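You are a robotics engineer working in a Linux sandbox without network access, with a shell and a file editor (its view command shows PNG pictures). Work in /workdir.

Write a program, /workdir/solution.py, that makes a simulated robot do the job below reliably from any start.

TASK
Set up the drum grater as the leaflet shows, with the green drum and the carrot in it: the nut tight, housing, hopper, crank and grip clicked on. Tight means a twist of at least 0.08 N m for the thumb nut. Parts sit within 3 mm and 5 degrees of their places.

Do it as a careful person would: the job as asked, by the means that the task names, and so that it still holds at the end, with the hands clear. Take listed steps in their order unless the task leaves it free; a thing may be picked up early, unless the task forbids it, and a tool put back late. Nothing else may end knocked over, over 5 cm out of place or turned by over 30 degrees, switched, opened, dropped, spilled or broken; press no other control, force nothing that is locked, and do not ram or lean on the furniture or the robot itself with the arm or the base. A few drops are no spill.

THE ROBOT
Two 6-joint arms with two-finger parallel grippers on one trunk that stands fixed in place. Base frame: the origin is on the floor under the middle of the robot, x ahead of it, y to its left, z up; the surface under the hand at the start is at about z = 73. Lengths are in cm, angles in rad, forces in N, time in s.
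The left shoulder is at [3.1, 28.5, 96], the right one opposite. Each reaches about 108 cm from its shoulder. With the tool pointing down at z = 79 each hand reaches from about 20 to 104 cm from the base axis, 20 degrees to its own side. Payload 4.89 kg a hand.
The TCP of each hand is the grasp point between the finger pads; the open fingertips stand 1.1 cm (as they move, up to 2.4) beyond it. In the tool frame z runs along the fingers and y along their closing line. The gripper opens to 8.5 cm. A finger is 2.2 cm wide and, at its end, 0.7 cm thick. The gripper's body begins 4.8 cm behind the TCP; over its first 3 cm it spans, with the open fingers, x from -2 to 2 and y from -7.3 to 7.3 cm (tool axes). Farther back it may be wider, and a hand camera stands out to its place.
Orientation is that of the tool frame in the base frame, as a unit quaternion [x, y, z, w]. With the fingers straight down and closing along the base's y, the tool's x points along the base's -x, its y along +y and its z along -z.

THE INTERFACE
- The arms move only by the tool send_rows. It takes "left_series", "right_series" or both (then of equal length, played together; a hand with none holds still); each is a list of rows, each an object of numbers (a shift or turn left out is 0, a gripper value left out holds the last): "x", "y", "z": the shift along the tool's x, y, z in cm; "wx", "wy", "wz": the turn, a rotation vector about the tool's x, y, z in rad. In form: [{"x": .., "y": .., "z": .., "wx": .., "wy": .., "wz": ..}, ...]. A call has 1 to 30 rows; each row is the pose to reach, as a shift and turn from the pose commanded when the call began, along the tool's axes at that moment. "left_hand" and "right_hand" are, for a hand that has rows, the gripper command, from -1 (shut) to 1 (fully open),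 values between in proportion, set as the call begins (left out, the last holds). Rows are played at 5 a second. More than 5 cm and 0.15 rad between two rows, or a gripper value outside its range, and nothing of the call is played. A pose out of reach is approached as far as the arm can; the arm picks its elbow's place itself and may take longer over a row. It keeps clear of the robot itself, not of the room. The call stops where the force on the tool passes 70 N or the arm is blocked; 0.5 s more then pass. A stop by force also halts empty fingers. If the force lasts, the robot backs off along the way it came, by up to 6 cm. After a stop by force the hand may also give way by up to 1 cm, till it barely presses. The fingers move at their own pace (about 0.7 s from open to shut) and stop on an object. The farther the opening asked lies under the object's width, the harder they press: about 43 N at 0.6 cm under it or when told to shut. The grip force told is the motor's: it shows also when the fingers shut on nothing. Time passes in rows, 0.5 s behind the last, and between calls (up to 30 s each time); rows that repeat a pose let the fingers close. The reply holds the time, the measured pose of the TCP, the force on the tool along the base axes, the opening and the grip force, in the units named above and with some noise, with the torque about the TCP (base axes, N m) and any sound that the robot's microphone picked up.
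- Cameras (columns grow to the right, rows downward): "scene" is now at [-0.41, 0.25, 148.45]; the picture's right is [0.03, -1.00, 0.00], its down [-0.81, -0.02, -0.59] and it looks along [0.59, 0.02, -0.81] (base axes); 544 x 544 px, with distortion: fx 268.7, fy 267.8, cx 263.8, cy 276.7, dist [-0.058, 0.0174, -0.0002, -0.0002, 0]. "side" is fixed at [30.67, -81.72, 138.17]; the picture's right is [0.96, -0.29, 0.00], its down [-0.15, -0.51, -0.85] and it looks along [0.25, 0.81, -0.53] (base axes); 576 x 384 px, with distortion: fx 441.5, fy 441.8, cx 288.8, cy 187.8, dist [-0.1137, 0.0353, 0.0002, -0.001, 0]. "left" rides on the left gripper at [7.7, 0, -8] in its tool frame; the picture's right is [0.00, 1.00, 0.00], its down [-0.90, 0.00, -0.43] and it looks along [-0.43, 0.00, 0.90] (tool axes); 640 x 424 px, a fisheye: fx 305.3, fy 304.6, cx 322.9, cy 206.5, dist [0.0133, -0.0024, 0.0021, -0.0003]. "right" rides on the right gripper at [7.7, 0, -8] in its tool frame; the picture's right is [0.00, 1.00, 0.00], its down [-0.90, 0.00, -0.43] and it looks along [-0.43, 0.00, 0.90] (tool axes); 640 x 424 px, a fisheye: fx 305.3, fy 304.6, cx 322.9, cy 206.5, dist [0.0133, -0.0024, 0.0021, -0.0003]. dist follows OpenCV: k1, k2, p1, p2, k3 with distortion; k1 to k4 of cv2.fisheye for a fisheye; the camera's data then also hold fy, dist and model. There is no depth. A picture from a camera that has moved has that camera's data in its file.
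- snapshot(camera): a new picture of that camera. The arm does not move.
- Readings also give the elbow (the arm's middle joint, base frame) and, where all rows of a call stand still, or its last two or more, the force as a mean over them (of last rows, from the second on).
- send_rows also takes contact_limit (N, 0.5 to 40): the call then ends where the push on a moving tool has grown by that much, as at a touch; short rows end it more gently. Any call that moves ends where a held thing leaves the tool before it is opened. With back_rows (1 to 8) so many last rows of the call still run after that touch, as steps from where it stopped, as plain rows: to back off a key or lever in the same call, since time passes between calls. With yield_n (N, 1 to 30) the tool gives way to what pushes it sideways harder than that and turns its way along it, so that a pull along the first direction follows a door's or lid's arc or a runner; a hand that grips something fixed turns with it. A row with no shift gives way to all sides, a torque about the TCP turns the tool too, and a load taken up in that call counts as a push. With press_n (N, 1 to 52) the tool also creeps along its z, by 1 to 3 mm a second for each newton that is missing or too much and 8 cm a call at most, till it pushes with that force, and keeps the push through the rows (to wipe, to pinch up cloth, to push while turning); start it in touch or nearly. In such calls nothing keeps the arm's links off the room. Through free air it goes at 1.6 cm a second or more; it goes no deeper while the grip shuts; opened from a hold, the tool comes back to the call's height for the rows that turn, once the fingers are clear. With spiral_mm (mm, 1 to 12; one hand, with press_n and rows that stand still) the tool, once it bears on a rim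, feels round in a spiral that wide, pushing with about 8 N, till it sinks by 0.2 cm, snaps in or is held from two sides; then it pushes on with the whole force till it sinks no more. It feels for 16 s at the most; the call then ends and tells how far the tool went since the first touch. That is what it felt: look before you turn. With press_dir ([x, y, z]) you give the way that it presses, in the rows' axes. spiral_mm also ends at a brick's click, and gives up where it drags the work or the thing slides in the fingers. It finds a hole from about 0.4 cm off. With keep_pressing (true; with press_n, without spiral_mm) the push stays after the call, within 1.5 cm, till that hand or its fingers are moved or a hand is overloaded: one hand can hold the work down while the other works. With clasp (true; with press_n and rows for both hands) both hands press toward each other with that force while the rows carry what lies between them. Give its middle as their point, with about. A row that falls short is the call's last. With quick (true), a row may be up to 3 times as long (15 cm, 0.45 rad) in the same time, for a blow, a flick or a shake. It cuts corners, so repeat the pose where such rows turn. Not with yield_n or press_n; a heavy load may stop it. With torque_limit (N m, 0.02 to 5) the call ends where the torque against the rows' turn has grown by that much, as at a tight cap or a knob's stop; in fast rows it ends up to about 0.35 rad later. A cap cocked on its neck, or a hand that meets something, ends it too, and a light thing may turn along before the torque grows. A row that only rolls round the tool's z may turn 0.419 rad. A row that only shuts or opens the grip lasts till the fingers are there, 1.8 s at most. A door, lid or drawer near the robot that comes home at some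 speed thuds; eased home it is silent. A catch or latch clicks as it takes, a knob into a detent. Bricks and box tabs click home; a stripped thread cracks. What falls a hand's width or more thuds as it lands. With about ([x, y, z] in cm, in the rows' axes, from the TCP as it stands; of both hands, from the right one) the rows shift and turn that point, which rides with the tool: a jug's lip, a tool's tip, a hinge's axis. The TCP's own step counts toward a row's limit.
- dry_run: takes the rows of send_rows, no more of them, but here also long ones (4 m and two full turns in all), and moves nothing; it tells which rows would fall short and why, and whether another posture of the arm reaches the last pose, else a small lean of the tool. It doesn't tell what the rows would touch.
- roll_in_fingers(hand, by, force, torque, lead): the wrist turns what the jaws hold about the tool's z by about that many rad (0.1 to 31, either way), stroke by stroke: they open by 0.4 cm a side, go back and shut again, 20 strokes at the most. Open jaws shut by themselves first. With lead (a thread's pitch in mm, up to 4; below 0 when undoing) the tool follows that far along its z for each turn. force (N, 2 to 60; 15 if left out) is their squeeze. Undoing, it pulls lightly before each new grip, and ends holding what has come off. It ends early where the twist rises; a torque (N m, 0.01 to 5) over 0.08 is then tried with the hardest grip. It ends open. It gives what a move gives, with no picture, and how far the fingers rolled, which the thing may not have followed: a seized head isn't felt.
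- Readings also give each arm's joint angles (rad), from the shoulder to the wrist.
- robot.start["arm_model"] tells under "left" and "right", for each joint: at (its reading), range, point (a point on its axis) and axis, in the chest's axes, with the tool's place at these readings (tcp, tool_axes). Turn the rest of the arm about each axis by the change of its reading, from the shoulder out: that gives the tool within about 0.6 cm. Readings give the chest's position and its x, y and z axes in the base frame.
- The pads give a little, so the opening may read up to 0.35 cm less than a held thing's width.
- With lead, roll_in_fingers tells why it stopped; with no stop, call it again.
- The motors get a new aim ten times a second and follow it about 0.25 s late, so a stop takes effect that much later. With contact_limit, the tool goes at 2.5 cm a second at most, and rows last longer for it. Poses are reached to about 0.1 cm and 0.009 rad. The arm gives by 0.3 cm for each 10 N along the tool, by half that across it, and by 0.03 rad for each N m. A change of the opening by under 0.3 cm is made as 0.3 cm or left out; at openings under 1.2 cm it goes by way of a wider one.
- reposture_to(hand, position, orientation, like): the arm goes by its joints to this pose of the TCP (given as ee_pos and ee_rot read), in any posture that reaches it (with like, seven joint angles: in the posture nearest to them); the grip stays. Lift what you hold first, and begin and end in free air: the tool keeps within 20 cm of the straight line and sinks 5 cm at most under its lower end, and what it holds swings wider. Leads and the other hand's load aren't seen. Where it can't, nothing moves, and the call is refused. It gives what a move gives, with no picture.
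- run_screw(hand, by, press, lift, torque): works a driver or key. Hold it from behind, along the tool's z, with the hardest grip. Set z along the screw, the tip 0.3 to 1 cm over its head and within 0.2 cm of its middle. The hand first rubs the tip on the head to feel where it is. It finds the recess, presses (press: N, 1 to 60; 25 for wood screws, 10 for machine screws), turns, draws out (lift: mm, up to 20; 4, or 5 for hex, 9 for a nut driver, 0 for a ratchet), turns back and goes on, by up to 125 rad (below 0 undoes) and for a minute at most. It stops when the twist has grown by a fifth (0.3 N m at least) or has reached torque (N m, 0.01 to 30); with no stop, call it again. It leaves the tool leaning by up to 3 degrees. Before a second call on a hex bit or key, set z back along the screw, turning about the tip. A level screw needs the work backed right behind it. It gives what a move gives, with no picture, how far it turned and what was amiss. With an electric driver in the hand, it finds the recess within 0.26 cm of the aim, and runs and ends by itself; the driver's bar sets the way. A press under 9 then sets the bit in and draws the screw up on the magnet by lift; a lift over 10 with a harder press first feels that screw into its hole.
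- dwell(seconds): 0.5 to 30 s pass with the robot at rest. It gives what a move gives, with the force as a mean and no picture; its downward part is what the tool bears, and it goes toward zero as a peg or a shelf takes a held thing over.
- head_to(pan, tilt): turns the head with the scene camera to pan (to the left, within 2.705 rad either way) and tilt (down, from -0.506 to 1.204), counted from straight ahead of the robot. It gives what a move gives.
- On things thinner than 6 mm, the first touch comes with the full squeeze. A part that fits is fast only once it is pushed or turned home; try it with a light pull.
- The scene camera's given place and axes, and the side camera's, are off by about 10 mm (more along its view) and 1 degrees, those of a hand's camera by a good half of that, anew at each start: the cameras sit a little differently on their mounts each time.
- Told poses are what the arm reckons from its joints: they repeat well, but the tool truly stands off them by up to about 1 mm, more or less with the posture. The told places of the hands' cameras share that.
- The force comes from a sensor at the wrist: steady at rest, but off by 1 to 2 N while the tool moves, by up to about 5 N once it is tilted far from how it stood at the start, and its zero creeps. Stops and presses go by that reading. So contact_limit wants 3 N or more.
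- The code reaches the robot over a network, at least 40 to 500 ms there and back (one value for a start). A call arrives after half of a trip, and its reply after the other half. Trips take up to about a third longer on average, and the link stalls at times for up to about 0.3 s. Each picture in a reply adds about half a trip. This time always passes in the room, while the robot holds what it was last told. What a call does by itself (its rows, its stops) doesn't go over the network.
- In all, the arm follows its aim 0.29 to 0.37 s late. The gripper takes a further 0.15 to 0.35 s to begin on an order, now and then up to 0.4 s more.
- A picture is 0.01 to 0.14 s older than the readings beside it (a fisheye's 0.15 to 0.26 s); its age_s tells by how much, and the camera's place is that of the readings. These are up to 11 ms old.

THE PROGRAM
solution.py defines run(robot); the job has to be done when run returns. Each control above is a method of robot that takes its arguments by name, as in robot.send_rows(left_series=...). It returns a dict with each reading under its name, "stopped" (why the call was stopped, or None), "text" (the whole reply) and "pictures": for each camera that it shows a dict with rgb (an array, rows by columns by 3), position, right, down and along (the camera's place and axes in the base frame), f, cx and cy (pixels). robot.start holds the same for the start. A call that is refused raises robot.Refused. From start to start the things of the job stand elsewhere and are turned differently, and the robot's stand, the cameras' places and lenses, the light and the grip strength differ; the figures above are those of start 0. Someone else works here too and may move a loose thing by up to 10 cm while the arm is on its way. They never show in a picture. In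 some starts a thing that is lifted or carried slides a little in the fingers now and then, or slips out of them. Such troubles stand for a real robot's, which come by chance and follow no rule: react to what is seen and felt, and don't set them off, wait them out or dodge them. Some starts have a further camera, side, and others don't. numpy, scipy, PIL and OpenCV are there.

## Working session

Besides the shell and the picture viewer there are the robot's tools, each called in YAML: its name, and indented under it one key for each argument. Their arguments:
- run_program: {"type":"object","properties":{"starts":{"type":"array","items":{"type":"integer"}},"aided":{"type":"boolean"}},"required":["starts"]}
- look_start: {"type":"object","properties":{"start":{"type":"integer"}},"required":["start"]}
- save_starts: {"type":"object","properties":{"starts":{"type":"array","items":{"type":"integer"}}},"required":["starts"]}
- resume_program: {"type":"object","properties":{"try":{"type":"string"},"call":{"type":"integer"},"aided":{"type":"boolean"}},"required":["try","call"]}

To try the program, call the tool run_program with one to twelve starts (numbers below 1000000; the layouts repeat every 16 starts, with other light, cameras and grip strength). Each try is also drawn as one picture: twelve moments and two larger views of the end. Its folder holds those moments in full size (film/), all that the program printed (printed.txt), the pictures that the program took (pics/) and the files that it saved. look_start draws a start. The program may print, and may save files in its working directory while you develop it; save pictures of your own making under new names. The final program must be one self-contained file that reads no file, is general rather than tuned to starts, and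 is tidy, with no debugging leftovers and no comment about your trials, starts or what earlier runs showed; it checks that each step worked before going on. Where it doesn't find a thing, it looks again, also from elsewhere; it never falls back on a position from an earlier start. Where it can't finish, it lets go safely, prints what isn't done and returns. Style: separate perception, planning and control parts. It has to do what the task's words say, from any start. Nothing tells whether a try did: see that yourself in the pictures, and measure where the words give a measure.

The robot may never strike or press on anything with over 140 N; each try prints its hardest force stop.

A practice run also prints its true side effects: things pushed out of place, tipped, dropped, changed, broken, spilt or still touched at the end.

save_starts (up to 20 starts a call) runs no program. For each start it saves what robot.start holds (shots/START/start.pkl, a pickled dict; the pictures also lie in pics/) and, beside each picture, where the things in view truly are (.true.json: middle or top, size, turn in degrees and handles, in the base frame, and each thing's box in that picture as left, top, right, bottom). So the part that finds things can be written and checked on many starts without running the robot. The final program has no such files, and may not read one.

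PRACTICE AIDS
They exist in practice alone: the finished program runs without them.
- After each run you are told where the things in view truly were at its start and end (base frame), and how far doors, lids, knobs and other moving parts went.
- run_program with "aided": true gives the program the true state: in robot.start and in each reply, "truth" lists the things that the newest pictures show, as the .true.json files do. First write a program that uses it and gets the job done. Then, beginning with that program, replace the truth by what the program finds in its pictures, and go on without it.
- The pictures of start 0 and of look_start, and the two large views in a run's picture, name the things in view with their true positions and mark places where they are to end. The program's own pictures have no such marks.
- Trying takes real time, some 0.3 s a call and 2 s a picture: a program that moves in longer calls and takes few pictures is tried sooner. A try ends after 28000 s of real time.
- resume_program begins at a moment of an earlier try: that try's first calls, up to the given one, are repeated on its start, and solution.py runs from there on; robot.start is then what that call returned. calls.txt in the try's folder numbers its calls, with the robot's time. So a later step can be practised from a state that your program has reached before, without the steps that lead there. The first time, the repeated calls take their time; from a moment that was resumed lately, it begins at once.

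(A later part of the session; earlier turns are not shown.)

```bash
cd /workdir; cat src/00_head.py src/12_parts.py src/42_world.py
```

```text
"""Sets up the drum grater as its leaflet shows.

Parts of the program:
  shapes      the forms of the parts and of the gripper
  perception  finds the parts in the cameras' pictures by their edges and colours
  planning    arm kinematics, clearances, grasps and paths
  control     moves, grasps and force-guided insertions
  job         the leaflet's steps, each checked before the next

Lengths are in cm, angles in rad, forces in N. A pose is a 4x4 matrix.
"""
import copy
import functools
import itertools

import cv2
import numpy as np
from scipy.sparse.csgraph import dijkstra
from scipy.spatial import cKDTree
from scipy.spatial.transform import Rotation

X, Y, Z = np.eye(3)
DEG = np.pi / 180


def unit(v):
    v = np.asarray(v, float)
    return v / max(np.linalg.norm(v), 1e-12)


def pose(rotation=None, position=(0, 0, 0)):
    T = np.eye(4)
    if rotation is not None:
        T[:3, :3] = rotation
    T[:3, 3] = position
    return T


def shift(x, y=None, z=None):
    return pose(None, x if y is None else (x, y, z))


def turn(vector, about=(0, 0, 0)):
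    """The turn by a rotation vector about a point."""
    R = cv2.Rodrigues(np.asarray(vector, float))[0]
    return pose(R, np.asarray(about, float) - R @ about)


def inverse(T):
    return pose(T[:3, :3].T, -T[:3, :3].T @ T[:3, 3])


def carry(T, points):
    return points @ T[:3, :3].T + T[:3, 3]


def rotation_vector(T):
    return Rotation.from_matrix(T[:3, :3]).as_rotvec()


def axes(z, x):
    """The rotation with this z axis whose x axis lies nearest to x."""
    z = unit(z)
    x = unit(x - z * np.dot(x, z))
    return np.column_stack([x, np.cross(z, x), z])


def angle_between(a, b):
    return float(np.arccos(np.clip(np.dot(unit(a), unit(b)), -1, 1)))


def swing(a, b):
    """The rotation vector of the least turn that takes direction a to direction b."""
    return unit(np.cross(a, b)) * angle_between(a, b)


def apart(A, B):
    """The distance and the angle between two poses."""
    cosine = (np.sum(A[:3, :3] * B[:3, :3]) - 1) / 2
    return float(np.linalg.norm(A[:3, 3] - B[:3, 3])), float(np.arccos(np.clip(cosine, -1, 1)))


RED, GREEN, YELLOW, ORANGE, BLACK, WOOD, PALE, ANY = range(8)


def block(a, b, bottom, top, colour, at=None):
    return Solid([(0, 0, bottom), (a, b, bottom), (a, b, top), (0, 0, top)], colour, at)


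def sleeve(inner, outer, bottom, top, colour, at=None):
    return Solid([(*inner, bottom), (*outer, bottom), (*outer, top), (*inner, top), (*inner, bottom)], colour, at)


def drum_shape(colour):
    return Shape([
        sleeve((2.41,), (2.88,), 0, 1.2, colour),
        Solid([(0, 8.1), (2.5, 8.1), (2.5, 1.2), (2.59, 1.2), (2.59, 8.18), (0, 8.18)], ANY),
        Solid([(0, 8.18), (2.56, 8.18), (2.53, 8.7), (2.38, 8.8), (0.73, 8.8), (0.73, 10.6), (0, 10.6)], colour),
        block(0.5, 0.5, 10.6, 11.66, colour),
        Solid([(0, 11.66), (0.37, 11.66), (0.37, 12.68), (0.25, 12.8), (0, 12.8)], ANY, sides=16)], 0.25, 4)


def stand_shape():
    arc = np.linspace(0, np.pi / 2, 4)
    plate = ([(0, 0, 0.23)] + [(8.48 + 0.47 * np.sin(a), 4.99 + 0.47 * np.sin(a), 0.7 - 0.47 * np.cos(a)) for a in arc]
             + [(8.48 + 0.47 * np.cos(a), 4.99 + 0.47 * np.cos(a), 1.15 + 0.47 * np.sin(a)) for a in arc] + [(0, 0, 1.62)])
    return Shape([
        Solid(plate, RED, shift(-4.48, 0, 0)),
        sleeve((3.3,), (3.65,), 1.62, 1.95, RED, shift(-7.48, 0, 0)),
        block(1.39, 1.29, 1.62, 6.97, RED),
        Solid([(0, 0, 6.97), (1.2, 0.79, 6.97), (1.2, 0.79, 8.58), (1.02, 0.61, 8.9), (0, 0, 8.9)], ANY)], 0.4)


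ROUND = 24   # a turned part looks the same after any turn; this many of them are tried
SHAPES = {
    'stand': stand_shape(),
    'bowl': Shape([Solid([(0, 0), (3.09, 0), (3.67, 1.9), (4.5, 4.0), (4.22, 4.0), (2.79, 0.42), (0, 0.42)],
                         PALE, sides=48)], 0.4, ROUND),
    'housing': Shape([
        Solid([(2.7, -4.0), (3.02, -4.0), (3.02, 4.47), (1.24, 4.47), (1.24, 3.65), (2.7, 3.65), (2.7, -4.0)],
              RED, pose(axes(X, Y))),
        sleeve((1.7, 1.7), (1.98, 1.98), 2.15, 8.24, RED),
        sleeve((1.4, 0.98), (1.83, 1.4), -5.22, -2.7, RED, shift(0.48, 0, 0))], 0.3),
    'drum': drum_shape(GREEN),
    'spare drum': drum_shape(YELLOW),
    'bush': Shape([Solid([(0.79, 0), (1.15, 0), (1.15, 0.82), (1.59, 0.82), (1.59, 1.59), (0.79, 1.59), (0.79, 0)],
                         PALE)], 0.2, ROUND),
    'crank': Shape([
        sleeve((0.55, 0.55), (0.98, 0.98), 0, 1.19, PALE),
        block(3.1, 0.49, 0, 0.7, PALE, shift(4.08, 0, 0)),
        Solid([(0, 0.7), (0.37, 0.7), (0.37, 2.58), (0.25, 2.78), (0, 2.78)], PALE, shift(6.4, 0, 0), 16)], 0.2),
    'nut': Shape([Solid([(0, 1.2), (0.4, 1.2), (0.4, 0), (1.36, 0), (1.42, 0.22), (1.42, 0.93), (1.3, 1.56),
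                         (0, 1.75)], RED)], 0.2, ROUND),
    'grip': Shape([Solid([(0, 2.2), (0.45, 2.2), (0.54, 0), (0.83, 0), (1.03, 0.3), (1.02, 1.8), (1.1, 2.88),
                          (0.69, 3.52), (0, 3.52)], BLACK)], 0.2, ROUND),
    'hopper': Shape([Solid([(2.14, 2.14, 0), (2.34, 2.34, 0), (2.34, 2.34, 1.3), (2.9, 2.9, 3.57), (2.64, 2.64, 3.57),
                            (1.74, 1.74, 1.2), (2.14, 2.14, 1.2), (2.14, 2.14, 0)], PALE)], 0.3, 4),
    'carrot': Shape([Solid([(0, 0), (1.36, 0), (1.41, 0.3), (1.44, 3.3), (1.36, 3.58), (0, 3.58)], ORANGE)], 0.25, ROUND),
    'pusher': Shape([
        block(1.59, 1.59, 0, 6.1, WOOD),
        Solid([(0, 6.1), (0.8, 6.1), (0.8, 6.4), (1.25, 6.8), (1.31, 7.2), (1.32, 7.7), (1.18, 8.1), (0.76, 8.36),
               (0, 8.43)], WOOD, sides=24)], 0.3, 4),
    'drum rack': Shape([block(3.0, 0.45, 0, 2.5, WOOD, shift(0, y, 0)) for y in (2.7, 6.8)]),
    'crank rack': Shape([block(4.2, 0.4, 0, 0.8, WOOD, shift(3.1, 0, 0))]),
    'pot': Shape([Solid([(0, 0), (12.3, 0), (12.3, 14), (15.6, 14), (15.6, 18), (12.3, 20), (3, 24.5), (0, 24.5)], ANY)], 1.5),
    'leaflet': Shape([block(21, 14.85, -0.1, 0.1, ANY, shift(0, 0, 0.6) @ turn(X * 60 * DEG) @ shift(0, 14.85, 0))], 1.0),
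}

HOUSING_ON_STAND = shift(-0.48, 0, 12.2)
SHAPES['stand with housing'] = Shape(SHAPES['stand'].solids + [s.moved(HOUSING_ON_STAND) for s in SHAPES['housing'].solids], 0.35)

# The directions in a part that can point upward while it lies at rest, the usual ones first.
RESTS = {
    'stand': [Z],
    'bowl': [Z, -Z],
    'housing': [unit([0, 1, -0.123]), unit([0, -1, -0.123]), X, -X, Z, -Z],
    'drum': [X, unit([1, 1, 0]), Z], 'spare drum': [X, Z],
    'bush': [Z, -Z, X],
    'crank': [Z, unit([-0.08, 1, 0]), unit([-0.08, -1, 0]), unit([0.27, 0, -1])],
    'nut': [Z, -Z, X],
    'grip': [unit([1, 0, 0.03]), Z, -Z],
    'hopper': [Z, -Z, unit([1, 0, 0.155])],
    'carrot': [Z, X, -Z],
    'pusher': [Z, X],
}
RESTING_ON = {'drum': 1.1, 'spare drum': 1.1, 'crank': 0.8}   # how far their racks hold them off the board

BOARD_MIDDLE, BOARD_HALF, BOARD_THICK = np.array([-5.0, -4.5]), np.array([43.0, 18.0]), 1.2   # in the stand's frame
PLATE_MIDDLE, PLATE_HALF, PLATE_TOP = np.array([-4.48, 0]), np.array([8.95, 5.46]), 1.62
WIDEST = 8.5


def fingertip(gap):
    """How far the fingertips stand beyond the TCP at this opening."""
    return float(np.sqrt(5.715 ** 2 - (gap / 2 - 0.49) ** 2) - 3.27)


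@functools.lru_cache(maxsize=None)
def gripper_boxes(gap):
    """The gripper at an opening, as boxes (pose, half sizes) in the tool frame; the pads come first."""
    half, tip = gap / 2, fingertip(gap)

    def box(x, y, z):
        return shift(np.mean([x, y, z], axis=1)), np.ptp([x, y, z], axis=1) / 2

    def link(width, thick, a, b):
        a, b = np.array([0, *a]), np.array([0, *b])
        return pose(axes(b - a, X), (a + b) / 2), np.array([width, thick, np.linalg.norm(b - a) / 2 + 0.6 * thick])

    knee = (5.4 + 0.31 * half, -5.8 - 0.56 * half)
    finger = [box((-1.1, 1.1), (half, half + 0.75), (tip - 3.8, tip)),
              box((-0.95, 0.95), (half + 0.7, half + 1.35), (tip - 3.8, tip - 0.5)),
              link(1.95, 0.65, (1.27, -7.5), (half + 0.8, tip - 4.3)),
              link(1.4, 0.85, knee, (half + 2.3, tip - 4.5))]
    mirror = turn(Z * np.pi)
    return [b for T, size in finger for b in ((T, size), (mirror @ T, size))] + [
        box((-1.5, 1.5), (-2.3, 2.3), (-7.5, -4.7)),
        box((-1.9, 1.9), (-7.3, 7.3), (-9.7, -7.2)),
        box((-3.4, 3.4), (-3.4, 3.4), (-14, -9.7)),
        box((-5.7, -3), (-1.7, 1.7), (-11.6, -7.9)),
        box((3.5, 7), (-1, 1), (-12.4, -10)),
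        box((6.3, 9.9), (-1.9, 1.9), (-11.4, -8))]


BOX_CORNERS = np.array(list(itertools.product((-1, 1), repeat=3)), float)


TABLE_HEIGHT = 73.0
PARKED = {hand: pose(axes(-Z, -X), (42, 44 * side, 106)) for hand, side in zip(HANDS, (1, -1))}


class World:
    """What is known about where things are."""

    def __init__(self, start):
        self.arms = {hand: Arm(start, hand) for hand in HANDS}
        self.joints, self.tools, self.gaps = {}, {}, {}
        self.held = {hand: None for hand in HANDS}   # (name, the part's pose in the tool frame)
        self.steadying = False                       # whether the left hand holds the drum still in the housing
        self.poses = {}
        self.fitted = ['stand']
        self.level = TABLE_HEIGHT + BOARD_THICK
        self.board = None                            # the stand's first pose, which tells where the board lies

    @property
    def stand(self):
        return self.poses['stand']

    def busy(self, hand):
        return bool(self.held[hand]) or hand == 'left' and self.steadying

    def holder(self, name):
        return next((hand for hand, held in self.held.items() if held and held[0] == name), None)

    def off_board(self, points):
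        """How far points lie outside the board's outline; below zero on the board."""
        return (np.abs(carry(inverse(self.board), points)[..., :2] - BOARD_MIDDLE) - BOARD_HALF).max(axis=-1)

    def off_plate(self, points):
        """The same for the stand's plate."""
        return (np.abs(carry(inverse(self.stand), points)[..., :2] - PLATE_MIDDLE) - PLATE_HALF).max(axis=-1)

    def ground(self, points):
        """The height of the board, the table or the robot's trunk under points."""
        if self.board is None:
            return np.full(points.shape[:-1], self.level + 10)
        height = self.level - BOARD_THICK * (self.off_board(points) > 0.25)
        return np.where(points[..., 0] < 20, 81.0, height)

    def levels(self, spot, reach):
        """The heights on which a thing within reach of a spot may lie."""
        point = np.array([*spot, self.level])
        outside = self.off_board(point)
        return [self.level + rise for rise, near in ((0, outside < reach), (-BOARD_THICK, outside > -reach),
                                                     (PLATE_TOP, self.off_plate(point) < reach / 2)) if near]

    def things(self, without=()):
        """(shape, pose) of everything that is not in a hand."""
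        return [(SHAPES[name.split(':')[0]], T) for name, T in self.poses.items() if name not in without]

    def racks(self):
        return [name for name in self.poses if ':' in name]

    def blockers(self, *names):
        """(shape, pose) of the things whose form is known well enough to tell what they hide of some parts."""
        carried = [(SHAPES[held[0]], self.tools[hand] @ held[1]) for hand, held in self.held.items() if held and held[0] not in names]
        return self.things([*names, 'pot', *self.racks()]) + carried

    def where(self, name):
        """The pose of a part, whether it lies somewhere or is in a hand."""
        hand = self.holder(name)
        return self.tools[hand] @ self.held[hand][1] if hand else self.poses[name]

    def move(self, name, T):
        """Notes a new pose of a part; what is fitted to it goes along."""
        change = T @ inverse(self.poses[name])
        self.poses[name] = T
        for part in self.fitted[1:]:
            if SEATS[part].base == name:
                self.move(part, change @ self.poses[part])


def arm_balls(arm, q):
    """The tool's poses, and balls (centres, radii) that cover the arm up to the gripper, for rows of joint angles."""
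    T, points = arm.forward(q)
    base, elbow, end, first, second = points.transpose(1, 0, 2)
    across, link = (first - end) / arm.aside, (second - first) / arm.wrist
    z = T[:, :3, 2]
    chains = [(base + 13.8 * across, elbow + 13.8 * across, 7, 6.2), (elbow, end, 9, 5.0),
              (end - 2 * across, first, 5, 4.2), (first - 2 * link, second, 5, 4.1),
              (second - 3.3 * z, second + 11.5 * z, 7, 4.05)]
    centres = np.stack([a + share * (b - a) for a, b, n, _ in chains for share in np.linspace(0, 1, n)], axis=1)
    return T, centres, np.concatenate([np.full(n, r) for _, _, n, r in chains])


def box_distance(points, boxes):
    """How far points in the tool frame are from the nearest of some boxes; below zero inside one."""
    nearest = np.full(len(points), np.inf)
    for T, size in boxes:
        out = np.abs((points - T[:3, 3]) @ T[:3, :3]) - size
        nearest = np.minimum(nearest, np.linalg.norm(np.maximum(out, 0), axis=1) + np.minimum(out.max(axis=1), 0))
    return nearest


@functools.lru_cache(maxsize=None)
def gripper_corners(gap):
    return np.concatenate([carry(T, BOX_CORNERS * size) for T, size in gripper_boxes(gap)])


@functools.lru_cache(maxsize=None)
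def gripper_skin(gap):
    lattice = np.array(list(itertools.product(np.linspace(-1, 1, 3), np.linspace(-1, 1, 3), np.linspace(-1, 1, 5))))
    return np.concatenate([carry(T, lattice * size) for T, size in gripper_boxes(gap)])


class Space:
    """The room that one arm has, with the other arm as it stands or, if that is empty and may make way, parked."""

    FAR = 4.0

    def __init__(self, world, hand, without=(), making_way=False):
        self.world, self.hand, self.arm = world, hand, world.arms[hand]
        second = other(hand)
        held, joints = world.held[second], world.joints[second]
        if making_way and not world.busy(second):
            joints = world.arms[second].solve(PARKED[second])
        (T,), (self.balls,), self.radii = arm_balls(world.arms[second], joints)
        clouds = [carry(where, shape.skin) for shape, where in world.things(without)]
        clouds.append(carry(T, gripper_skin(round(world.gaps[second], 1))))
        if held and held[0] not in without:
            clouds.append(carry(T @ held[1], SHAPES[held[0]].skin))
        self.points = np.concatenate(clouds)
        self.tree = cKDTree(self.points)

    def clearance(self, q, gap, load=None):
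        """The least distance to anything, for rows of joint angles; the arm's links count 1 cm less.

        A load is (name, pose in the tool frame)."""
        q = np.atleast_2d(q)
        room = np.full(len(q), -1.0)
        valid = np.nonzero(~np.isnan(q).any(axis=1))[0]
        if len(valid):
            room[valid] = self._clearance(q[valid], round(gap, 1), load)
        return room

    def _clearance(self, q, gap, load):
        T, centres, radii = arm_balls(self.arm, q)
        boxes, corners = gripper_boxes(gap), gripper_corners(gap)
        if load:
            skin = SHAPES[load[0]].skin
            carried = carry(load[1], skin[::1 + len(skin) // 150])
            corners = np.concatenate([corners, carried])
        corners = corners @ T[:, :3, :3].transpose(0, 2, 1) + T[:, None, :3, 3]
        links = np.minimum(self.tree.query(centres, distance_upper_bound=12)[0], centres[..., 2] - self.world.ground(centres))
        room = np.minimum((corners[..., 2] - self.world.ground(corners)).min(axis=1), (links - radii).min(axis=1) - 1)
        rim = corners[:, ::3]
        room = np.minimum(room, self._between(centres, radii, self.balls, self.radii) - 2)
        room = np.minimum(room, self._between(rim, 0, self.balls, self.radii) - 1.5)
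        room = np.minimum(room, self._between(rim, 0, centres[:, :19], radii[:19]) - 1)
        room = np.minimum(room, self._between(centres[:, 26:], radii[26:], centres[:, :14], radii[:14]) - 1)
        if load:
            room = np.minimum(room, self.tree.query(corners[:, -len(carried):], distance_upper_bound=self.FAR)[0].min(axis=1))
        for i in np.nonzero(room > 0)[0]:
            near = self.points[self.tree.query_ball_point(carry(T[i], -5.0 * Z), 15)]
            near = (near - T[i, :3, 3]) @ T[i, :3, :3]
            near = near[(np.abs(near[:, 1]) < 10) & (near[:, 2] < 5) & (np.abs(near[:, 0]) < np.where(near[:, 2] < -5.4, 12.5, 4.5))]
            room[i] = min(room[i], box_distance(near, boxes).min(initial=2.5))
        return np.minimum(room, 2.5)

    def fingers_blocked(self, tools, gap):
        """A quick test that finds most of the tool poses in which a finger lies in something."""
        cores = np.array(list(itertools.product((-0.72, 0.72), (gap / 2 + 0.38, -gap / 2 - 0.38),
                                                fingertip(gap) - np.array([0.38, 1.4, 3.0]))))
        cores = cores @ tools[:, :3, :3].transpose(0, 2, 1) + tools[:, None, :3, 3]
        room = np.minimum(self.tree.query(cores, distance_upper_bound=1)[0], cores[..., 2] - self.world.ground(cores))
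        return room.min(axis=1) < 0.42

    @staticmethod
    def _between(centres, radii, others, other_radii):
        gaps = np.linalg.norm(centres[:, :, None] - others[..., None, :, :], axis=3) - other_radii
        return (gaps.min(axis=2) - radii).min(axis=1)

    def along(self, ways, gap, load=None):
        """The least clearance along each of several ways (arrays of tool poses), and the joint angles at their starts."""
        ways = np.asarray(ways)
        q = self.arm.solve(ways).reshape(len(ways), -1, 6)
        steady = np.abs(np.diff(q, axis=1)).max(axis=(1, 2), initial=0) < 0.9
        room = np.where(steady & ~np.isnan(q).any(axis=(1, 2)), np.inf, -1.0)
        for i in range(q.shape[1]):
            room[room > 0] = np.minimum(room[room > 0], self.clearance(q[room > 0, i], gap, load))
        return room, q[:, 0]


def strain(q):
    """How awkward postures are: a stretched elbow, a wrist near its singular line or its ends."""
    q = np.atleast_2d(q)
    return (3 * np.maximum(0, 0.7 - q[:, 2]) + 2 * np.maximum(0, 0.35 - np.abs(np.sin(q[:, 4])))
            + 0.6 * np.maximum(0, np.abs(q[:, 5]) - 2.2) + 0.3 * np.maximum(0, np.abs(q[:, 3] - 1.8) - 1.4))


def joint_line(arm, a, b, fineness=1.0):
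    """Joint angles from a (left out) to b, spaced as the arm's rows may be."""
    count = max(1, int(np.ceil(np.abs(b - a).max() / 0.16 * fineness)))
    while True:
        q = a + np.linspace(0, 1, count + 1)[:, None] * (b - a)
        T = arm.forward(q)[0]
        steps = np.array([apart(A, B) for A, B in zip(T, T[1:])]).max(axis=0) / [4.4, 0.135] * fineness
        if steps.max() <= 1:
            return q[1:]
        count = max(count + 1, int(count * steps.max()))


def plan_path(space, start, goal, gap, load=None, margin=1.2):
    """Postures that lead from start to goal (straight lines in joint space between them), or None."""
    arm = space.arm
    ends = space.clearance([start, goal], gap, load)
    end_points = arm.forward([start, goal])[0][:, :3, 3]

    def free(a, b):
        q = joint_line(arm, a, b, 2.5)
        away = np.linalg.norm(arm.forward(q)[0][:, None, :3, 3] - end_points, axis=2)
        needed = np.minimum(margin, (ends - 0.1 + 0.2 * away).min(axis=1))
        return all((space.clearance(q[k::3], gap, load) >= needed[k::3]).all() for k in range(min(3, len(q))))

    def ways_out(q):
        T = arm.forward(q)[0][0]
        out = [arm.solve(shift(0, 0, up) @ T @ shift(0, 0, -back))[0]
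               for up, back in ((6, 0), (0, 6), (12, 0), (8, 7), (20, 0))]
        return [q] + [o for o in out if not np.isnan(o).any() and free(q, o)]

    if free(start, goal):
        return [goal]
    firsts, lasts = ways_out(start), ways_out(goal)
    pairs = sorted(itertools.product(firsts, lasts), key=lambda p: np.linalg.norm(np.diff([start, *p, goal], axis=0), axis=1).sum())
    for a, b in pairs[1:]:
        if free(a, b):
            return [a, b, goal]
    random = np.random.default_rng(0)
    for spread in np.linspace(0.1, 0.9, 60):
        a, b = firsts[random.integers(len(firsts))], lasts[random.integers(len(lasts))]
        via = a + random.uniform(0.2, 0.8) * (b - a) + random.normal(0, spread, 6) * [0.4, 0.4, 0.5, 1, 0.6, 1]
        via[1] -= 0.3 * spread
        via = arm.solve(arm.forward(via)[0])[0]
        if space.clearance(via, gap, load)[0] > margin and free(a, via) and free(via, b):
            return [a, via, b, goal]
    return None


def camera_at(point, direction, distance, roll=0.0):
    """The tool pose whose camera looks at a point along a direction, with the tool as upright as it can be."""
    along = unit(direction)
    heading = along - Z * along[2]
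    camera = pose(axes(along, np.cross(unit(heading) + Z, along)), point - along * distance)
    return camera @ turn(Z * roll) @ inverse(MOUNT)


def slanted(heading, slant):
    """The downward direction that leans by a slant toward a heading."""
    return np.array([np.cos(heading) * np.sin(slant), np.sin(heading) * np.sin(slant), -np.cos(slant)])
```

```bash
cd /workdir; cat src/44_grasp.py src/50_find.py dev/run_dev.py dev/mk.sh dev/build.sh dev/log.sh dev/sub.py dev/lib.py dev/t7.py dev/sv.py
```

```text
class Grasp:
    """A way to hold a part: the tool's pose in the part's frame, and the part's width between the pads."""

    def __init__(self, tool, width, tilt, cost):
        self.tool, self.width, self.tilt, self.cost = tool, width, tilt, cost

    def opening(self, slack):
        return min(WIDEST, self.width + slack)


def pinches(point, closing, approach, width, tilts, depths, cost=0.0, sides=(0.0,)):
    """Grasps at a point, tilted about the closing line, with the fingertips some depth past the point."""
    closing, grasps = unit(closing), []
    for tilt, depth, side, flip in itertools.product(tilts, depths, sides, (1, -1)):
        z = turn(closing * tilt * DEG)[:3, :3] @ unit(approach)
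        x = np.cross(closing, z)
        tcp = np.array(point) - z * (fingertip(width) - depth) + x * side * np.sign(tilt)
        if tilt or not side:
            grasps.append(Grasp(pose(axes(z, x * flip), tcp), width, abs(tilt),
                                cost + 0.6 * (1 - depth / depths[0]) + 0.5 * abs(side)))
    return grasps


@functools.lru_cache(maxsize=None)
def grasps_of(name):
    """The grasps of a part, up to turns that leave it the same, in which only the pads touch it."""
    every, half = range(-165, 181, 15), range(-90, 91, 15)
    wall = unit([0.36, 0, 0.93])
    grasps = {
        'bowl': lambda: pinches([4.02, 0, 3.15], np.cross(Y, wall), -wall, 0.4, (0, 15, -15, 30, -30), (0.9,)),
        'housing': lambda: ([g for c in (X, Y) for z in (6.4, 5.0) for g in
                             pinches([0, 0, z], c, -Z, 3.96, range(-135, 136, 15), (1.3, 0.7), 0.2 * (6.4 - z))]
                            + pinches([0.48, 0, -4.2], X, Z, 3.66, range(-120, 121, 15), (0.8,), 1.0)
                            + [g for c in (Y, Z) for x in (-3.3, 3.65) for g in
                               pinches([x, 0, 0], c, -X * np.sign(x), 6.04, range(-90, 91, 30), (1.0,), 1.0)]),
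        'drum': lambda: [g for a in np.arange(-45, 45, 7.5) * DEG for c in [np.array([-np.sin(a), np.cos(a), 0])] for g in (
            pinches([0, 0, -0.2], c, np.cross(c, Z), 5.76, (0,), (1.3,))
            + pinches([0, 0, 0.45], c, Z, 5.76, (0, 30, -30, 60, -60), (0.45,), 0.8, (0, 0.6, -0.6))
            + pinches([0, 0, 4.5], c, np.cross(c, Z), 5.18, (0, 30, -30), (1.0,), 1.0))],
        'bush': lambda: (pinches([0, 0, 1.3], Y, -Z, 3.18, every, (0.26,), 0, (0, 0.7, -0.7))
                         + pinches([0, 0, 1.2], Y, -Z, 3.18, every, (0.7,), 0.3)
                         + pinches([0, 0, 0.8], Z, -X, 1.59, (0,), (0.9,), 1.0)),
        'crank': lambda: (pinches([0, 0, 0.65], Y, -Z, 1.96, every, (0.42, 0.2), 0, (0, 0.7, -0.7))
                          + pinches([3.4, 0, 0.35], Y, -Z, 0.98, every, (0.2,), 1.5)
                          + pinches([3.4, 0, 0.35], Z, -Y, 0.7, every, (0.4,), 1.5)),
        'nut': lambda: (pinches([0, 0, 0.7], Y, -Z, 2.84, every, (0.4, 0.2), 0, (0, 0.7, -0.7))
                        + pinches([0, 0, 0.87], Z, -X, 1.75, (0,), (0.9,), 1.0)),
        'grip': lambda: pinches([0, 0, 2.0], Y, -Z, 2.14, every, (0.7, 0.35)),
        'hopper': lambda: (pinches([0, 0, 3.4], Y, -Z, 5.8, every, (1.2, 0.7))
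                           + pinches([0, 2.58, 3.0], unit([0, 0.956, -0.293]), [0, -0.293, -0.956], 0.35, (0, 20, -20), (0.7,), 1.5)),
        'carrot': lambda: (pinches([0, 0, 2.9], Y, -Z, 2.86, half, (0.6,))
                           + pinches([0, 0, 1.8], Y, -Z, 2.86, every, (0.9, 0.5), 0.5)),
        'pusher': lambda: (pinches([0, 0, 5.3], Y, -Z, 3.18, half, (0.9, 0.5))
                           + [g for c in (Y, X + Y) for g in pinches([0, 0, 7.5], c, -Z, 2.64, (0,), (0.8,), 0.3)]
                           + pinches([0, 0, 3.3], Y, -Z, 3.18, every, (0.9,), 0.5)),
    }[name]()
    skin = SHAPES[name].skin

    def only_pads(g):
        local = carry(inverse(g.tool), skin)
        return (box_distance(local, gripper_boxes(round(g.width, 1))[4:]).min() > 0.15
                and box_distance(local, gripper_boxes(round(g.opening(1.0), 1))).min() > 0.05)

    return [g for g in grasps if only_pads(g)]


def twins(name):
    folds = SHAPES[name].folds
    return np.array([turn(Z * 2 * np.pi * k / folds) for k in range(folds)])


LOOSE_PARTS = ('housing', 'bowl', 'drum', 'spare drum', 'hopper', 'pusher', 'carrot', 'crank', 'nut', 'grip', 'bush')
SURE, LIKELY = 0.55, 0.4   # qualities of a fit
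UPRIGHT = stiffness(3.0, (0.002, 0.002, 1.0))


def plausible(world, name, T):
    """Whether a loose part could lie so: in its seat, or on the ground or its rack and not inside another thing."""
    if name in SEATS and SEATS[name].begun(world, T):
        return True
    shape = SHAPES[name]
    points = carry(T, shape.skin)
    heights = points[:, 2] - world.ground(points) - PLATE_TOP * (world.off_plate(points) < -0.3)
    if not -0.5 < np.percentile(heights, 1) < 0.6 + RESTING_ON.get(name, 0):
        return False
    centre = carry(T, shape.centre)
    if 'leaflet' in world.poses:
        x, y, z = carry(inverse(world.poses['leaflet']), centre)
        if abs(x) < 21 and y > 0.58 * z - 1.2:
            return False
    for other_shape, where in world.things([name, 'pot', 'leaflet'] + world.racks()):
        local = carry(inverse(where), np.vstack([centre, (points[::7] + centre) / 2]))
        if np.linalg.norm(local[0] - other_shape.centre) < other_shape.radius + shape.radius:
            if np.mean(cKDTree(other_shape.skin).query(local)[0] < 0.45) > 0.25:
                return False
    return True


def work_spots(world, tile):
    """The middles of tiles that cover the board and the table behind it."""
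    grid = itertools.product(np.arange(-51, 46, tile), np.arange(-24, 28, tile), (0,))
    return carry(world.board, np.array(list(grid), float))[:, :2]


def locate(world, name, views, spots, tile=6.0, guesses=()):
    """The best (quality, pose) of a loose part around some spots."""
    shape = SHAPES[name]
    blockers = world.blockers(name)

    def levels(spot):
        return world.levels(spot, tile / 2 + 0.7 * shape.radius)

    def ranked(poses):
        return [r for r in settle(name, poses, views, blockers) if plausible(world, name, r[1])]

    rough = candidates(name, views, spots, tile, levels, count=10)
    found = ranked([*guesses, *rough])
    if not found or found[0][0] < SURE + 0.07:
        places = [carry(T, shape.centre)[:2] for T in [T for _, T in found[:2]] + rough[:4]]
        places = [p for i, p in enumerate(places) if all(np.linalg.norm(p - q) > 2 for q in places[:i])]
        found += ranked(candidates(name, views, places, 5.0, levels, anyhow=True, count=10))
    return max(found, key=lambda r: r[0], default=(0.0, None))


def locate_leaflet(world, views):
    shape = SHAPES['leaflet']
    guesses = [world.board @ shift(x, y, -BOARD_THICK) @ turn(Z * a * DEG)
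               for x in (-29, -24, -19) for y in (17, 20, 23, 26) for a in (-4, 4)]
    views = [v for v in views if v.shows(v.project(guesses[10][:3, 3] + np.outer(np.arange(-20, 21, 5), world.board[:3, 0]))).sum() > 4]
    fits = [refine(shape, T, views[:5], (12, 9, 6, 4, 3, 2, 1.5, 1), stiffness((9, 9, 0.1), (0.005, 0.005, 1))) for T in guesses]
    return max(((quality(shape, T, views), T) for T in fits), key=lambda r: r[0])


def measure_lying(world, name, T, views):
    """The exact pose of a loose part. One that is seen to stand about upright is taken to stand level."""
    shape = SHAPES[name]
    blockers = in_the_way(world.blockers(name), views, carry(T, shape.centre), shape.radius)
    T = refine(shape, T, views, FINE, LOOSE, blockers)
    up = T[:3, 2] * np.sign(T[2, 2])
    if angle_between(up, Z) < 4 * DEG:
        T = refine(shape, turn(swing(up, Z), carry(T, shape.centre)) @ T, views, FINE[2:], UPRIGHT, blockers)
    return T


def rack_under(world, name):
    """The pose of the rack that a drum or the crank lies on."""
    T = world.poses[name]
    return pose(axes(Z, T[:3, 0] if name == 'crank' else np.cross(T[:3, 2], Z)), [*T[:2, 3], world.level])


# ---- development harness
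import pickle,time,os,sys,traceback
from PIL import Image
np.set_printoptions(precision=3,suppress=True,linewidth=200)
LOG=open('log.txt','w'); _print=print; IMS=[]
def print(*a):
    LOG.write(' '.join(f'{x:.3f}' if isinstance(x,float) else str(x) for x in a)+'\n'); LOG.flush()
def overlay(view,items,sz=240,pad=20):
    tr=[Trace(s,T,view,3,b) for s,T,b in items]
    px=np.concatenate([t.pixels for t in tr])
    if len(px)==0: return np.zeros((sz,sz,3),np.uint8)
    centre=(px.min(0)+px.max(0))/2; half=(px.max(0)-px.min(0)).max()/2+pad
    k=sz/(2*half); M=np.array([[k,0,sz/2-k*centre[0]],[0,k,sz/2-k*centre[1]]])
    im=cv2.warpAffine(view.rgb,M,(sz,sz),flags=cv2.INTER_CUBIC)
    for t in tr:
        g,f=t.match(1.0)
        for p,q in zip(t.pixels@M[:,:2].T+M[:,2],f):
            cv2.circle(im,(int(p[0]*16),int(p[1]*16)),14,(0,255,0) if q>.25 else (0,90,255),-1,cv2.LINE_AA,4)
    return im[::-1,::-1].copy()
class Proxy:
    def __init__(s,robot): s.r=robot; s.n=0; s.start=robot.start; s.Refused=robot.Refused; s.raw=[]
    def __getattr__(s,k):
        f=getattr(s.r,k)
        def call(**kw):
            r=f(**kw); s.n+=1
            if k=='snapshot':
                s.raw.append((s.n,kw['camera'],r['pictures'][kw['camera']],W.gaps.get(kw['camera']))); print(f'  #{s.n} pic',kw['camera']); return r
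            h='right' if ('right_series' in kw or kw.get('hand')=='right') else 'left'
            opts={a:(np.round(b,2) if not isinstance(b,(str,bool)) else b) for a,b in kw.items() if 'series' not in a}
            R=W.stand[:3,:3] if 'stand' in W.poses else np.eye(3)
            rows=len(kw.get(h+'_series',[]))
            known={'t','stopped','text','pictures','chest position','chest axes','head pan, tilt','truth'}
            extra={a:b for a,b in r.items() if a not in known and not a.startswith(('left','right','stopped'))}
            print(f'  #{s.n} t{r["t"]:.0f} {k if k!="send_rows" else ""} {h[0]}{rows}',' '.join(f'{a}={b}' for a,b in opts.items()),'F',np.round(np.array(r[h+'_force'])@R,1),'M',np.round(np.array(r[h+'_wrist_torque'])@R,2),'gap',r[h+'_finger_gap'],'P',carry(inverse(W.board),np.array(r[h+'_ee_pos'])).round(2) if len(opts) and 'stand' in W.poses else '',('LF %s %s LP %s'%(np.round(np.array(r['left_force'])@R,1),np.round(np.array(r['left_wrist_torque'])@R,2),carry(inverse(W.board),np.array(r['left_ee_pos'])).round(2))) if W.steadying and len(opts) else '',(r['stopped'] or '').replace('the force on the tool changed by as much as was asked','TOUCH').split('; the commanded')[0],extra or '')
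            if os.path.exists('/workdir/dev/TEXT') and ('spiral_mm' in opts or k!='send_rows'): print('     ',[l for l in r['text'].split('\n') if not l.startswith(('left','right','chest','head','t:'))])
            return r
        return call
def hook(cls,name,after):
    f=getattr(cls,name)
    def g(self,*a,**k):
        before={n:W.where(n) for n in list(W.poses)+[h[0] for h in W.held.values() if h]}
        r=f(self,*a,**k); after(r,before,*a,**k); return r
    setattr(cls,name,g)
def show(label,name,views,before,q=None,pic=True):
    T=W.where(name); B=nearest_twin(name,before[name],T) if name in before else T; R=W.stand[:3,:3]
    d=offset(B,T,SHAPES[name].centre); bl=in_the_way(W.blockers(name),views,T[:3,3],SHAPES[name].radius+3)
    print(f' {label} {name} im{len(IMS)} q','%.2f'%(quality(SHAPES[name],T,views,bl) if q is None else q),'moved',(d[:3]@R).round(2),(d[3:]@R/DEG).round(1),'at',carry(inverse(W.board),T[:3,3]).round(2))
    for v in views if pic else []:
        im=overlay(v,[(SHAPES[name],T,bl)]); cv2.putText(im,f'{len(IMS)} {label} {name}',(3,14),0,.5,(255,255,0),1,cv2.LINE_AA); IMS.append(im)
hook(Scout,'examine',lambda r,b,hand,name:show('examine',name,r,b))
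hook(Scout,'confirm',lambda r,b,name,views:show('confirm',name,views[-1:],b))
hook(Scout,'measure_held',lambda r,b,hand,views:show('held',W.held[hand][0],views,b,r))
hook(Scout,'measure_fitted',lambda r,b,name,views,sh,tu:show('fitted' if sh!=0.3 else 'seated',name,views[-1:] if sh!=0.3 else views,b,r,pic=sh==0.3 or name==CUR.get('base')))
hook(Scout,'measure_stand',lambda r,b,views:show('stand','stand',views[-1:],b,r,pic=CUR.get('base')=='stand'))
hook(Scout,'seated',lambda r,b,name,views:print(' SEATED',name,r,np.round(SEATS[name].miss(W,W.poses[name])*np.array([1,1,1/DEG]),2)))
hook(Fitter,'advance',lambda r,b,hand,name,beyond:print(' advanced',name,'short',JOB.fitter.short_of(name)))
hook(Fitter,'slide_in',lambda r,b,hand,name:print(' slid in',name,r,'short',JOB.fitter.short_of(name)))
hook(Fitter,'click',lambda r,b,hand,name:print(' CLICK',name,r,JOB.body.sounds,'short',JOB.fitter.short_of(name)))
hook(Fitter,'screw_on',lambda r,b,hand,hold:print(' SCREWED',r,JOB.body.sounds,'short',JOB.fitter.short_of('nut')))
hook(Handler,'pick',lambda r,b,name,hold,views:print(' picked',name,hold.hand,'tilt',hold.grasp.tilt,'w',hold.grasp.width,'open',hold.opening))
CUR={}
def finish(proxy,body):
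    pickle.dump(dict(raw=proxy.raw,mounts={h:m.error for h,m in body.mounts.items()}),open('raw.pkl','wb'))
    for k in range(0,len(IMS),40):
        ims=IMS[k:k+40]; S=np.zeros((240*-(-len(ims)//8),1920,3),np.uint8)
        for i,m in enumerate(ims): S[i//8*240:i//8*240+240,i%8*240:i%8*240+240]=m
        Image.fromarray(S).save(f'ov{k//40}.png')
def world_state(w): return dict(w.__dict__,arms={h:a.__dict__ for h,a in w.arms.items()})
def checkpoint(tag,proxy,body):
    print(f'== {tag} after call {proxy.n} real {time.time()-T0:.0f} cpu {time.process_time():.0f}')
    pickle.dump(dict(world=world_state(W),mounts={h:m.error for h,m in body.mounts.items()},n=proxy.n),open(f'ck_{tag}.pkl','wb'))
def restore(path,proxy):
    D=pickle.load(open(path,'rb')); w=World.__new__(World); w.__dict__.update(D['world']); arms={}
    for h,d in w.arms.items(): arms[h]=Arm.__new__(Arm); arms[h].__dict__.update(d)
    w.arms=arms
    if 'board' not in w.__dict__:
        w.board=w.stand; w.level=w.board[2,3]; w.fitted=['stand','bowl','housing','drum']; w.poses['drum']=w.where('drum'); w.held['left']=None; w.steadying=True
    job=Job(proxy,w); proxy.n=D['n']
    for h in HANDS: job.body.mounts[h].error=D['mounts'][h]
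    return job
_step=Job.step
def step(self,name):
    CUR['base']=SEATS[name].base; checkpoint(name,self.body.robot,self.body); _step(self,name)
Job.step=step
_init=Job.__init__
def init(self,robot,world=None):
    global W,JOB
    _init(self,robot,world); W=self.world; JOB=self
Job.__init__=init
_run=run
def run(robot):
    global T0
    proxy=Proxy(robot); T0=time.time()
    try:
        if not TODO: _run(proxy)
        else:
            job=restore(RESUME,proxy) if RESUME else Job(proxy)
            if not RESUME: job.prepare()
            for name in TODO: job.step(name)
        checkpoint('end',proxy,JOB.body)
    except Exception:
        print(traceback.format_exc()); _print(traceback.format_exc()[-400:])
    finally:
        finish(proxy,JOB.body); _print('real',round(time.time()-T0),'cpu',round(time.process_time()))
#!/bin/bash
# usage: mk.sh "bowl housing" [resume checkpoint]
cd /workdir; echo "TODO='$1'.split(); RESUME='$2'" > /tmp/cfg.py; shift; shift; dev/build.sh dev/run_dev.py /tmp/cfg.py "$@"
#!/bin/bash
# usage: build.sh [extra file appended]
cd /workdir; cat src/[0-9]*.py > solution.py; for f in "$@"; do cat $f >> solution.py; done; python3 -m py_compile solution.py
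#!/bin/bash
# short log of a run: everything but plain calls
grep -v " pic \(right\|left\)" /workdir/runs/$1/log.txt | awk '/^  #/{ if ($0 ~ /heard|TOUCH|stopped|press_n/) print substr($0,1,215); next} {print substr($0,1,170)}' | sed 's/stopped in row//; s/ hand)/)/; s/press_dir=\[[^]]*\]//; s/contact_limit/cl/; s/  */ /g'
def sub(p,*pairs):
    p='/workdir/'+p; s=open(p).read()
    for a,b in pairs:
        assert a in s,(p,a)
        s=s.replace(a,b)
    open(p,'w').write(s)
def between(p,a,b,new):
    p='/workdir/'+p; s=open(p).read(); i=s.index(a); j=s.index(b,i) if b else len(s)
    open(p,'w').write(s[:i]+new+s[j:])
import glob,pickle,sys,json,time,os
for _f in sorted(glob.glob('/workdir/src/[0-9]*.py')):
    if _f.split('/')[-1][:2]<=os.environ.get('UPTO','99'): exec(compile(open(_f).read(),_f,'exec'))
from PIL import Image
np.set_printoptions(precision=3,suppress=True,linewidth=200)
def overlay(view,items,sz=380,pad=12,centre=None,half=None):
    tr=[Trace(s,T,view,3) for s,T in items]
    px=np.concatenate([t.pixels for t in tr])
    if centre is None:
        if len(px)==0: return np.zeros((sz,sz,3),np.uint8)
        centre=(px.min(0)+px.max(0))/2; half=(px.max(0)-px.min(0)).max()/2+pad
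    k=sz/(2*half)
    M=np.array([[k,0,sz/2-k*centre[0]],[0,k,sz/2-k*centre[1]]])
    im=cv2.warpAffine(view.rgb,M,(sz,sz),flags=cv2.INTER_CUBIC)
    for t in tr:
        g,f=t.match(1.0)
        for p,q in zip(t.pixels@M[:,:2].T+M[:,2],f):
            cv2.circle(im,(int(p[0]*16),int(p[1]*16)),18,(0,255,0) if q>.25 else (0,90,255),-1,cv2.LINE_AA,4)
    return im[::-1,::-1].copy()
def sheet(ims,path,cols=5):
    h,w=ims[0].shape[:2]; rows=-(-len(ims)//cols)
    W=np.zeros((rows*h,cols*w,3),np.uint8)
    for i,m in enumerate(ims): W[i//cols*h:i//cols*h+h,i%cols*w:i%cols*w+w]=m
    Image.fromarray(W).save(path)
exec(open('/workdir/dev/sv.py').read())
_cr=cheapest_route
def cheapest_route(*a):
    global LAST
    LAST=_cr(*a); return LAST
def staged(s,upto=None,quiet=False):
    w,mounts,views=loadcal(s); w.poses=pickle.load(open(f'dev/inv{s}.pkl','rb'))
    w.poses['pot']=w.stand@shift(48,29,-1.2)
    out=[]
    for n in SEATS:
        if n==upto: return w
        t=time.time(); note=''
        if n=='hopper': w.steadying=False
        if n=='drum' or not quiet:
            p=plan_transfer(w,n)
            if p[0]>9 and w.steadying:
                w.steadying=False; p=plan_transfer(w,n); note='(free)'; w.steadying=True
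            if p[1] is None: out.append(f'{n} NONE {time.time()-t:.0f}s')
            else:
                out.append(f'{n}{note} c{LAST[0]:.1f} '+'>'.join(f'{a.space.hand[0]}{a.grasps[g].tilt}/{angle_between(a.hold(g).tool[:3,2],-Z)/DEG:.0f}/{angle_between(b.hold(g).tool[:3,2],-Z)/DEG:.0f}' for a,b,g in LAST[1])+f' {time.time()-t:.0f}s')
                h=LAST[1][-1][1].hold(LAST[1][-1][2])
                if n=='nut': out[-1]+=str(np.round(free_turn(Space(w,'right',['nut']),shift(-SEATS[n].way(w))@h.tool,SEATS[n].way(w),SEATS[n].home(w)[:3,3],h.opening),1))
        if n=='drum':
            w.steadying=True; w.tools['left']=h.tool; w.joints['left']=w.arms['left'].solve(h.tool)[0]; w.gaps['left']=5.7
        w.poses[n]=SEATS[n].home(w); w.fitted.append(n)
    print(s,' | '.join(out),flush=True)
if __name__=='__main__':
    for s in map(int,sys.argv[1:]): staged(s)
exec(open('/workdir/dev/lib.py').read())
def truth(s):
    T={}
    for f in glob.glob(f'/workdir/shots/{s%16}/pics/*.true.json'):
        for t in json.load(open(f))['things']: T[t['name']]=t
    return T
NAMES={'bowl':'catch bowl','drum':'green grating drum','spare drum':'yellow grating drum','bush':'white bush','carrot':'carrot piece','pusher':'wooden pusher','housing':'grater housing','crank':'grater crank','nut':'thumb nut','grip':'black crank grip','hopper':'grater hopper','stand':'grater stand','leaflet':'grater leaflet','pot':'stock pot'}
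def load(s):
    f=glob.glob(f'/workdir/runs/00[56]_start{s}/survey.pkl')[0]
    D=pickle.load(open(f,'rb'))
    mounts={h:Mount() for h in HANDS}
    views=[View(p,mounts[h],round(g,1)) for h,p,g in D['raw']]
    for v,(h,_,_) in zip(views,D['raw']): v.hand=h
    return D,mounts,views
def loadcal(s):
    D,mounts,views=load(s)
    T,err=pickle.load(open(f'/workdir/dev/cal{s}.pkl','rb'))
    for h in mounts: mounts[h].error=err[h]
    for v in views: v.balance(board_points(T))
    w=World(D['start']); w.board=w.poses['stand']=T; w.level=T[2,3]
    for h in HANDS: w.joints[h]=np.array(D['start'][h+'_joint angles'])[[0,1,3,4,5,6]]; w.gaps[h]=8.5
    return w,mounts,views
def loadrun(run,ck='end'):
    R=pickle.load(open(f'/workdir/runs/{run}/raw.pkl','rb')); D=pickle.load(open(f'/workdir/runs/{run}/ck_{ck}.pkl','rb'))
    w=World.__new__(World); w.__dict__.update(D['world']); arms={}
    for h,d in w.arms.items(): arms[h]=Arm.__new__(Arm); arms[h].__dict__.update(d)
    w.arms=arms; mounts={h:Mount() for h in HANDS}
    for h in HANDS: mounts[h].error=R['mounts'][h]
    V={}
    for n,h,p,g in R['raw']:
        V[n]=View(p,mounts[h],round(g,1)); V[n].balance(board_points(w.stand))
    return w,V
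def rel(A,B):
    D=inverse(A)@B; return D[:3,3], (rotation_vector(D)/DEG).round(1)
```

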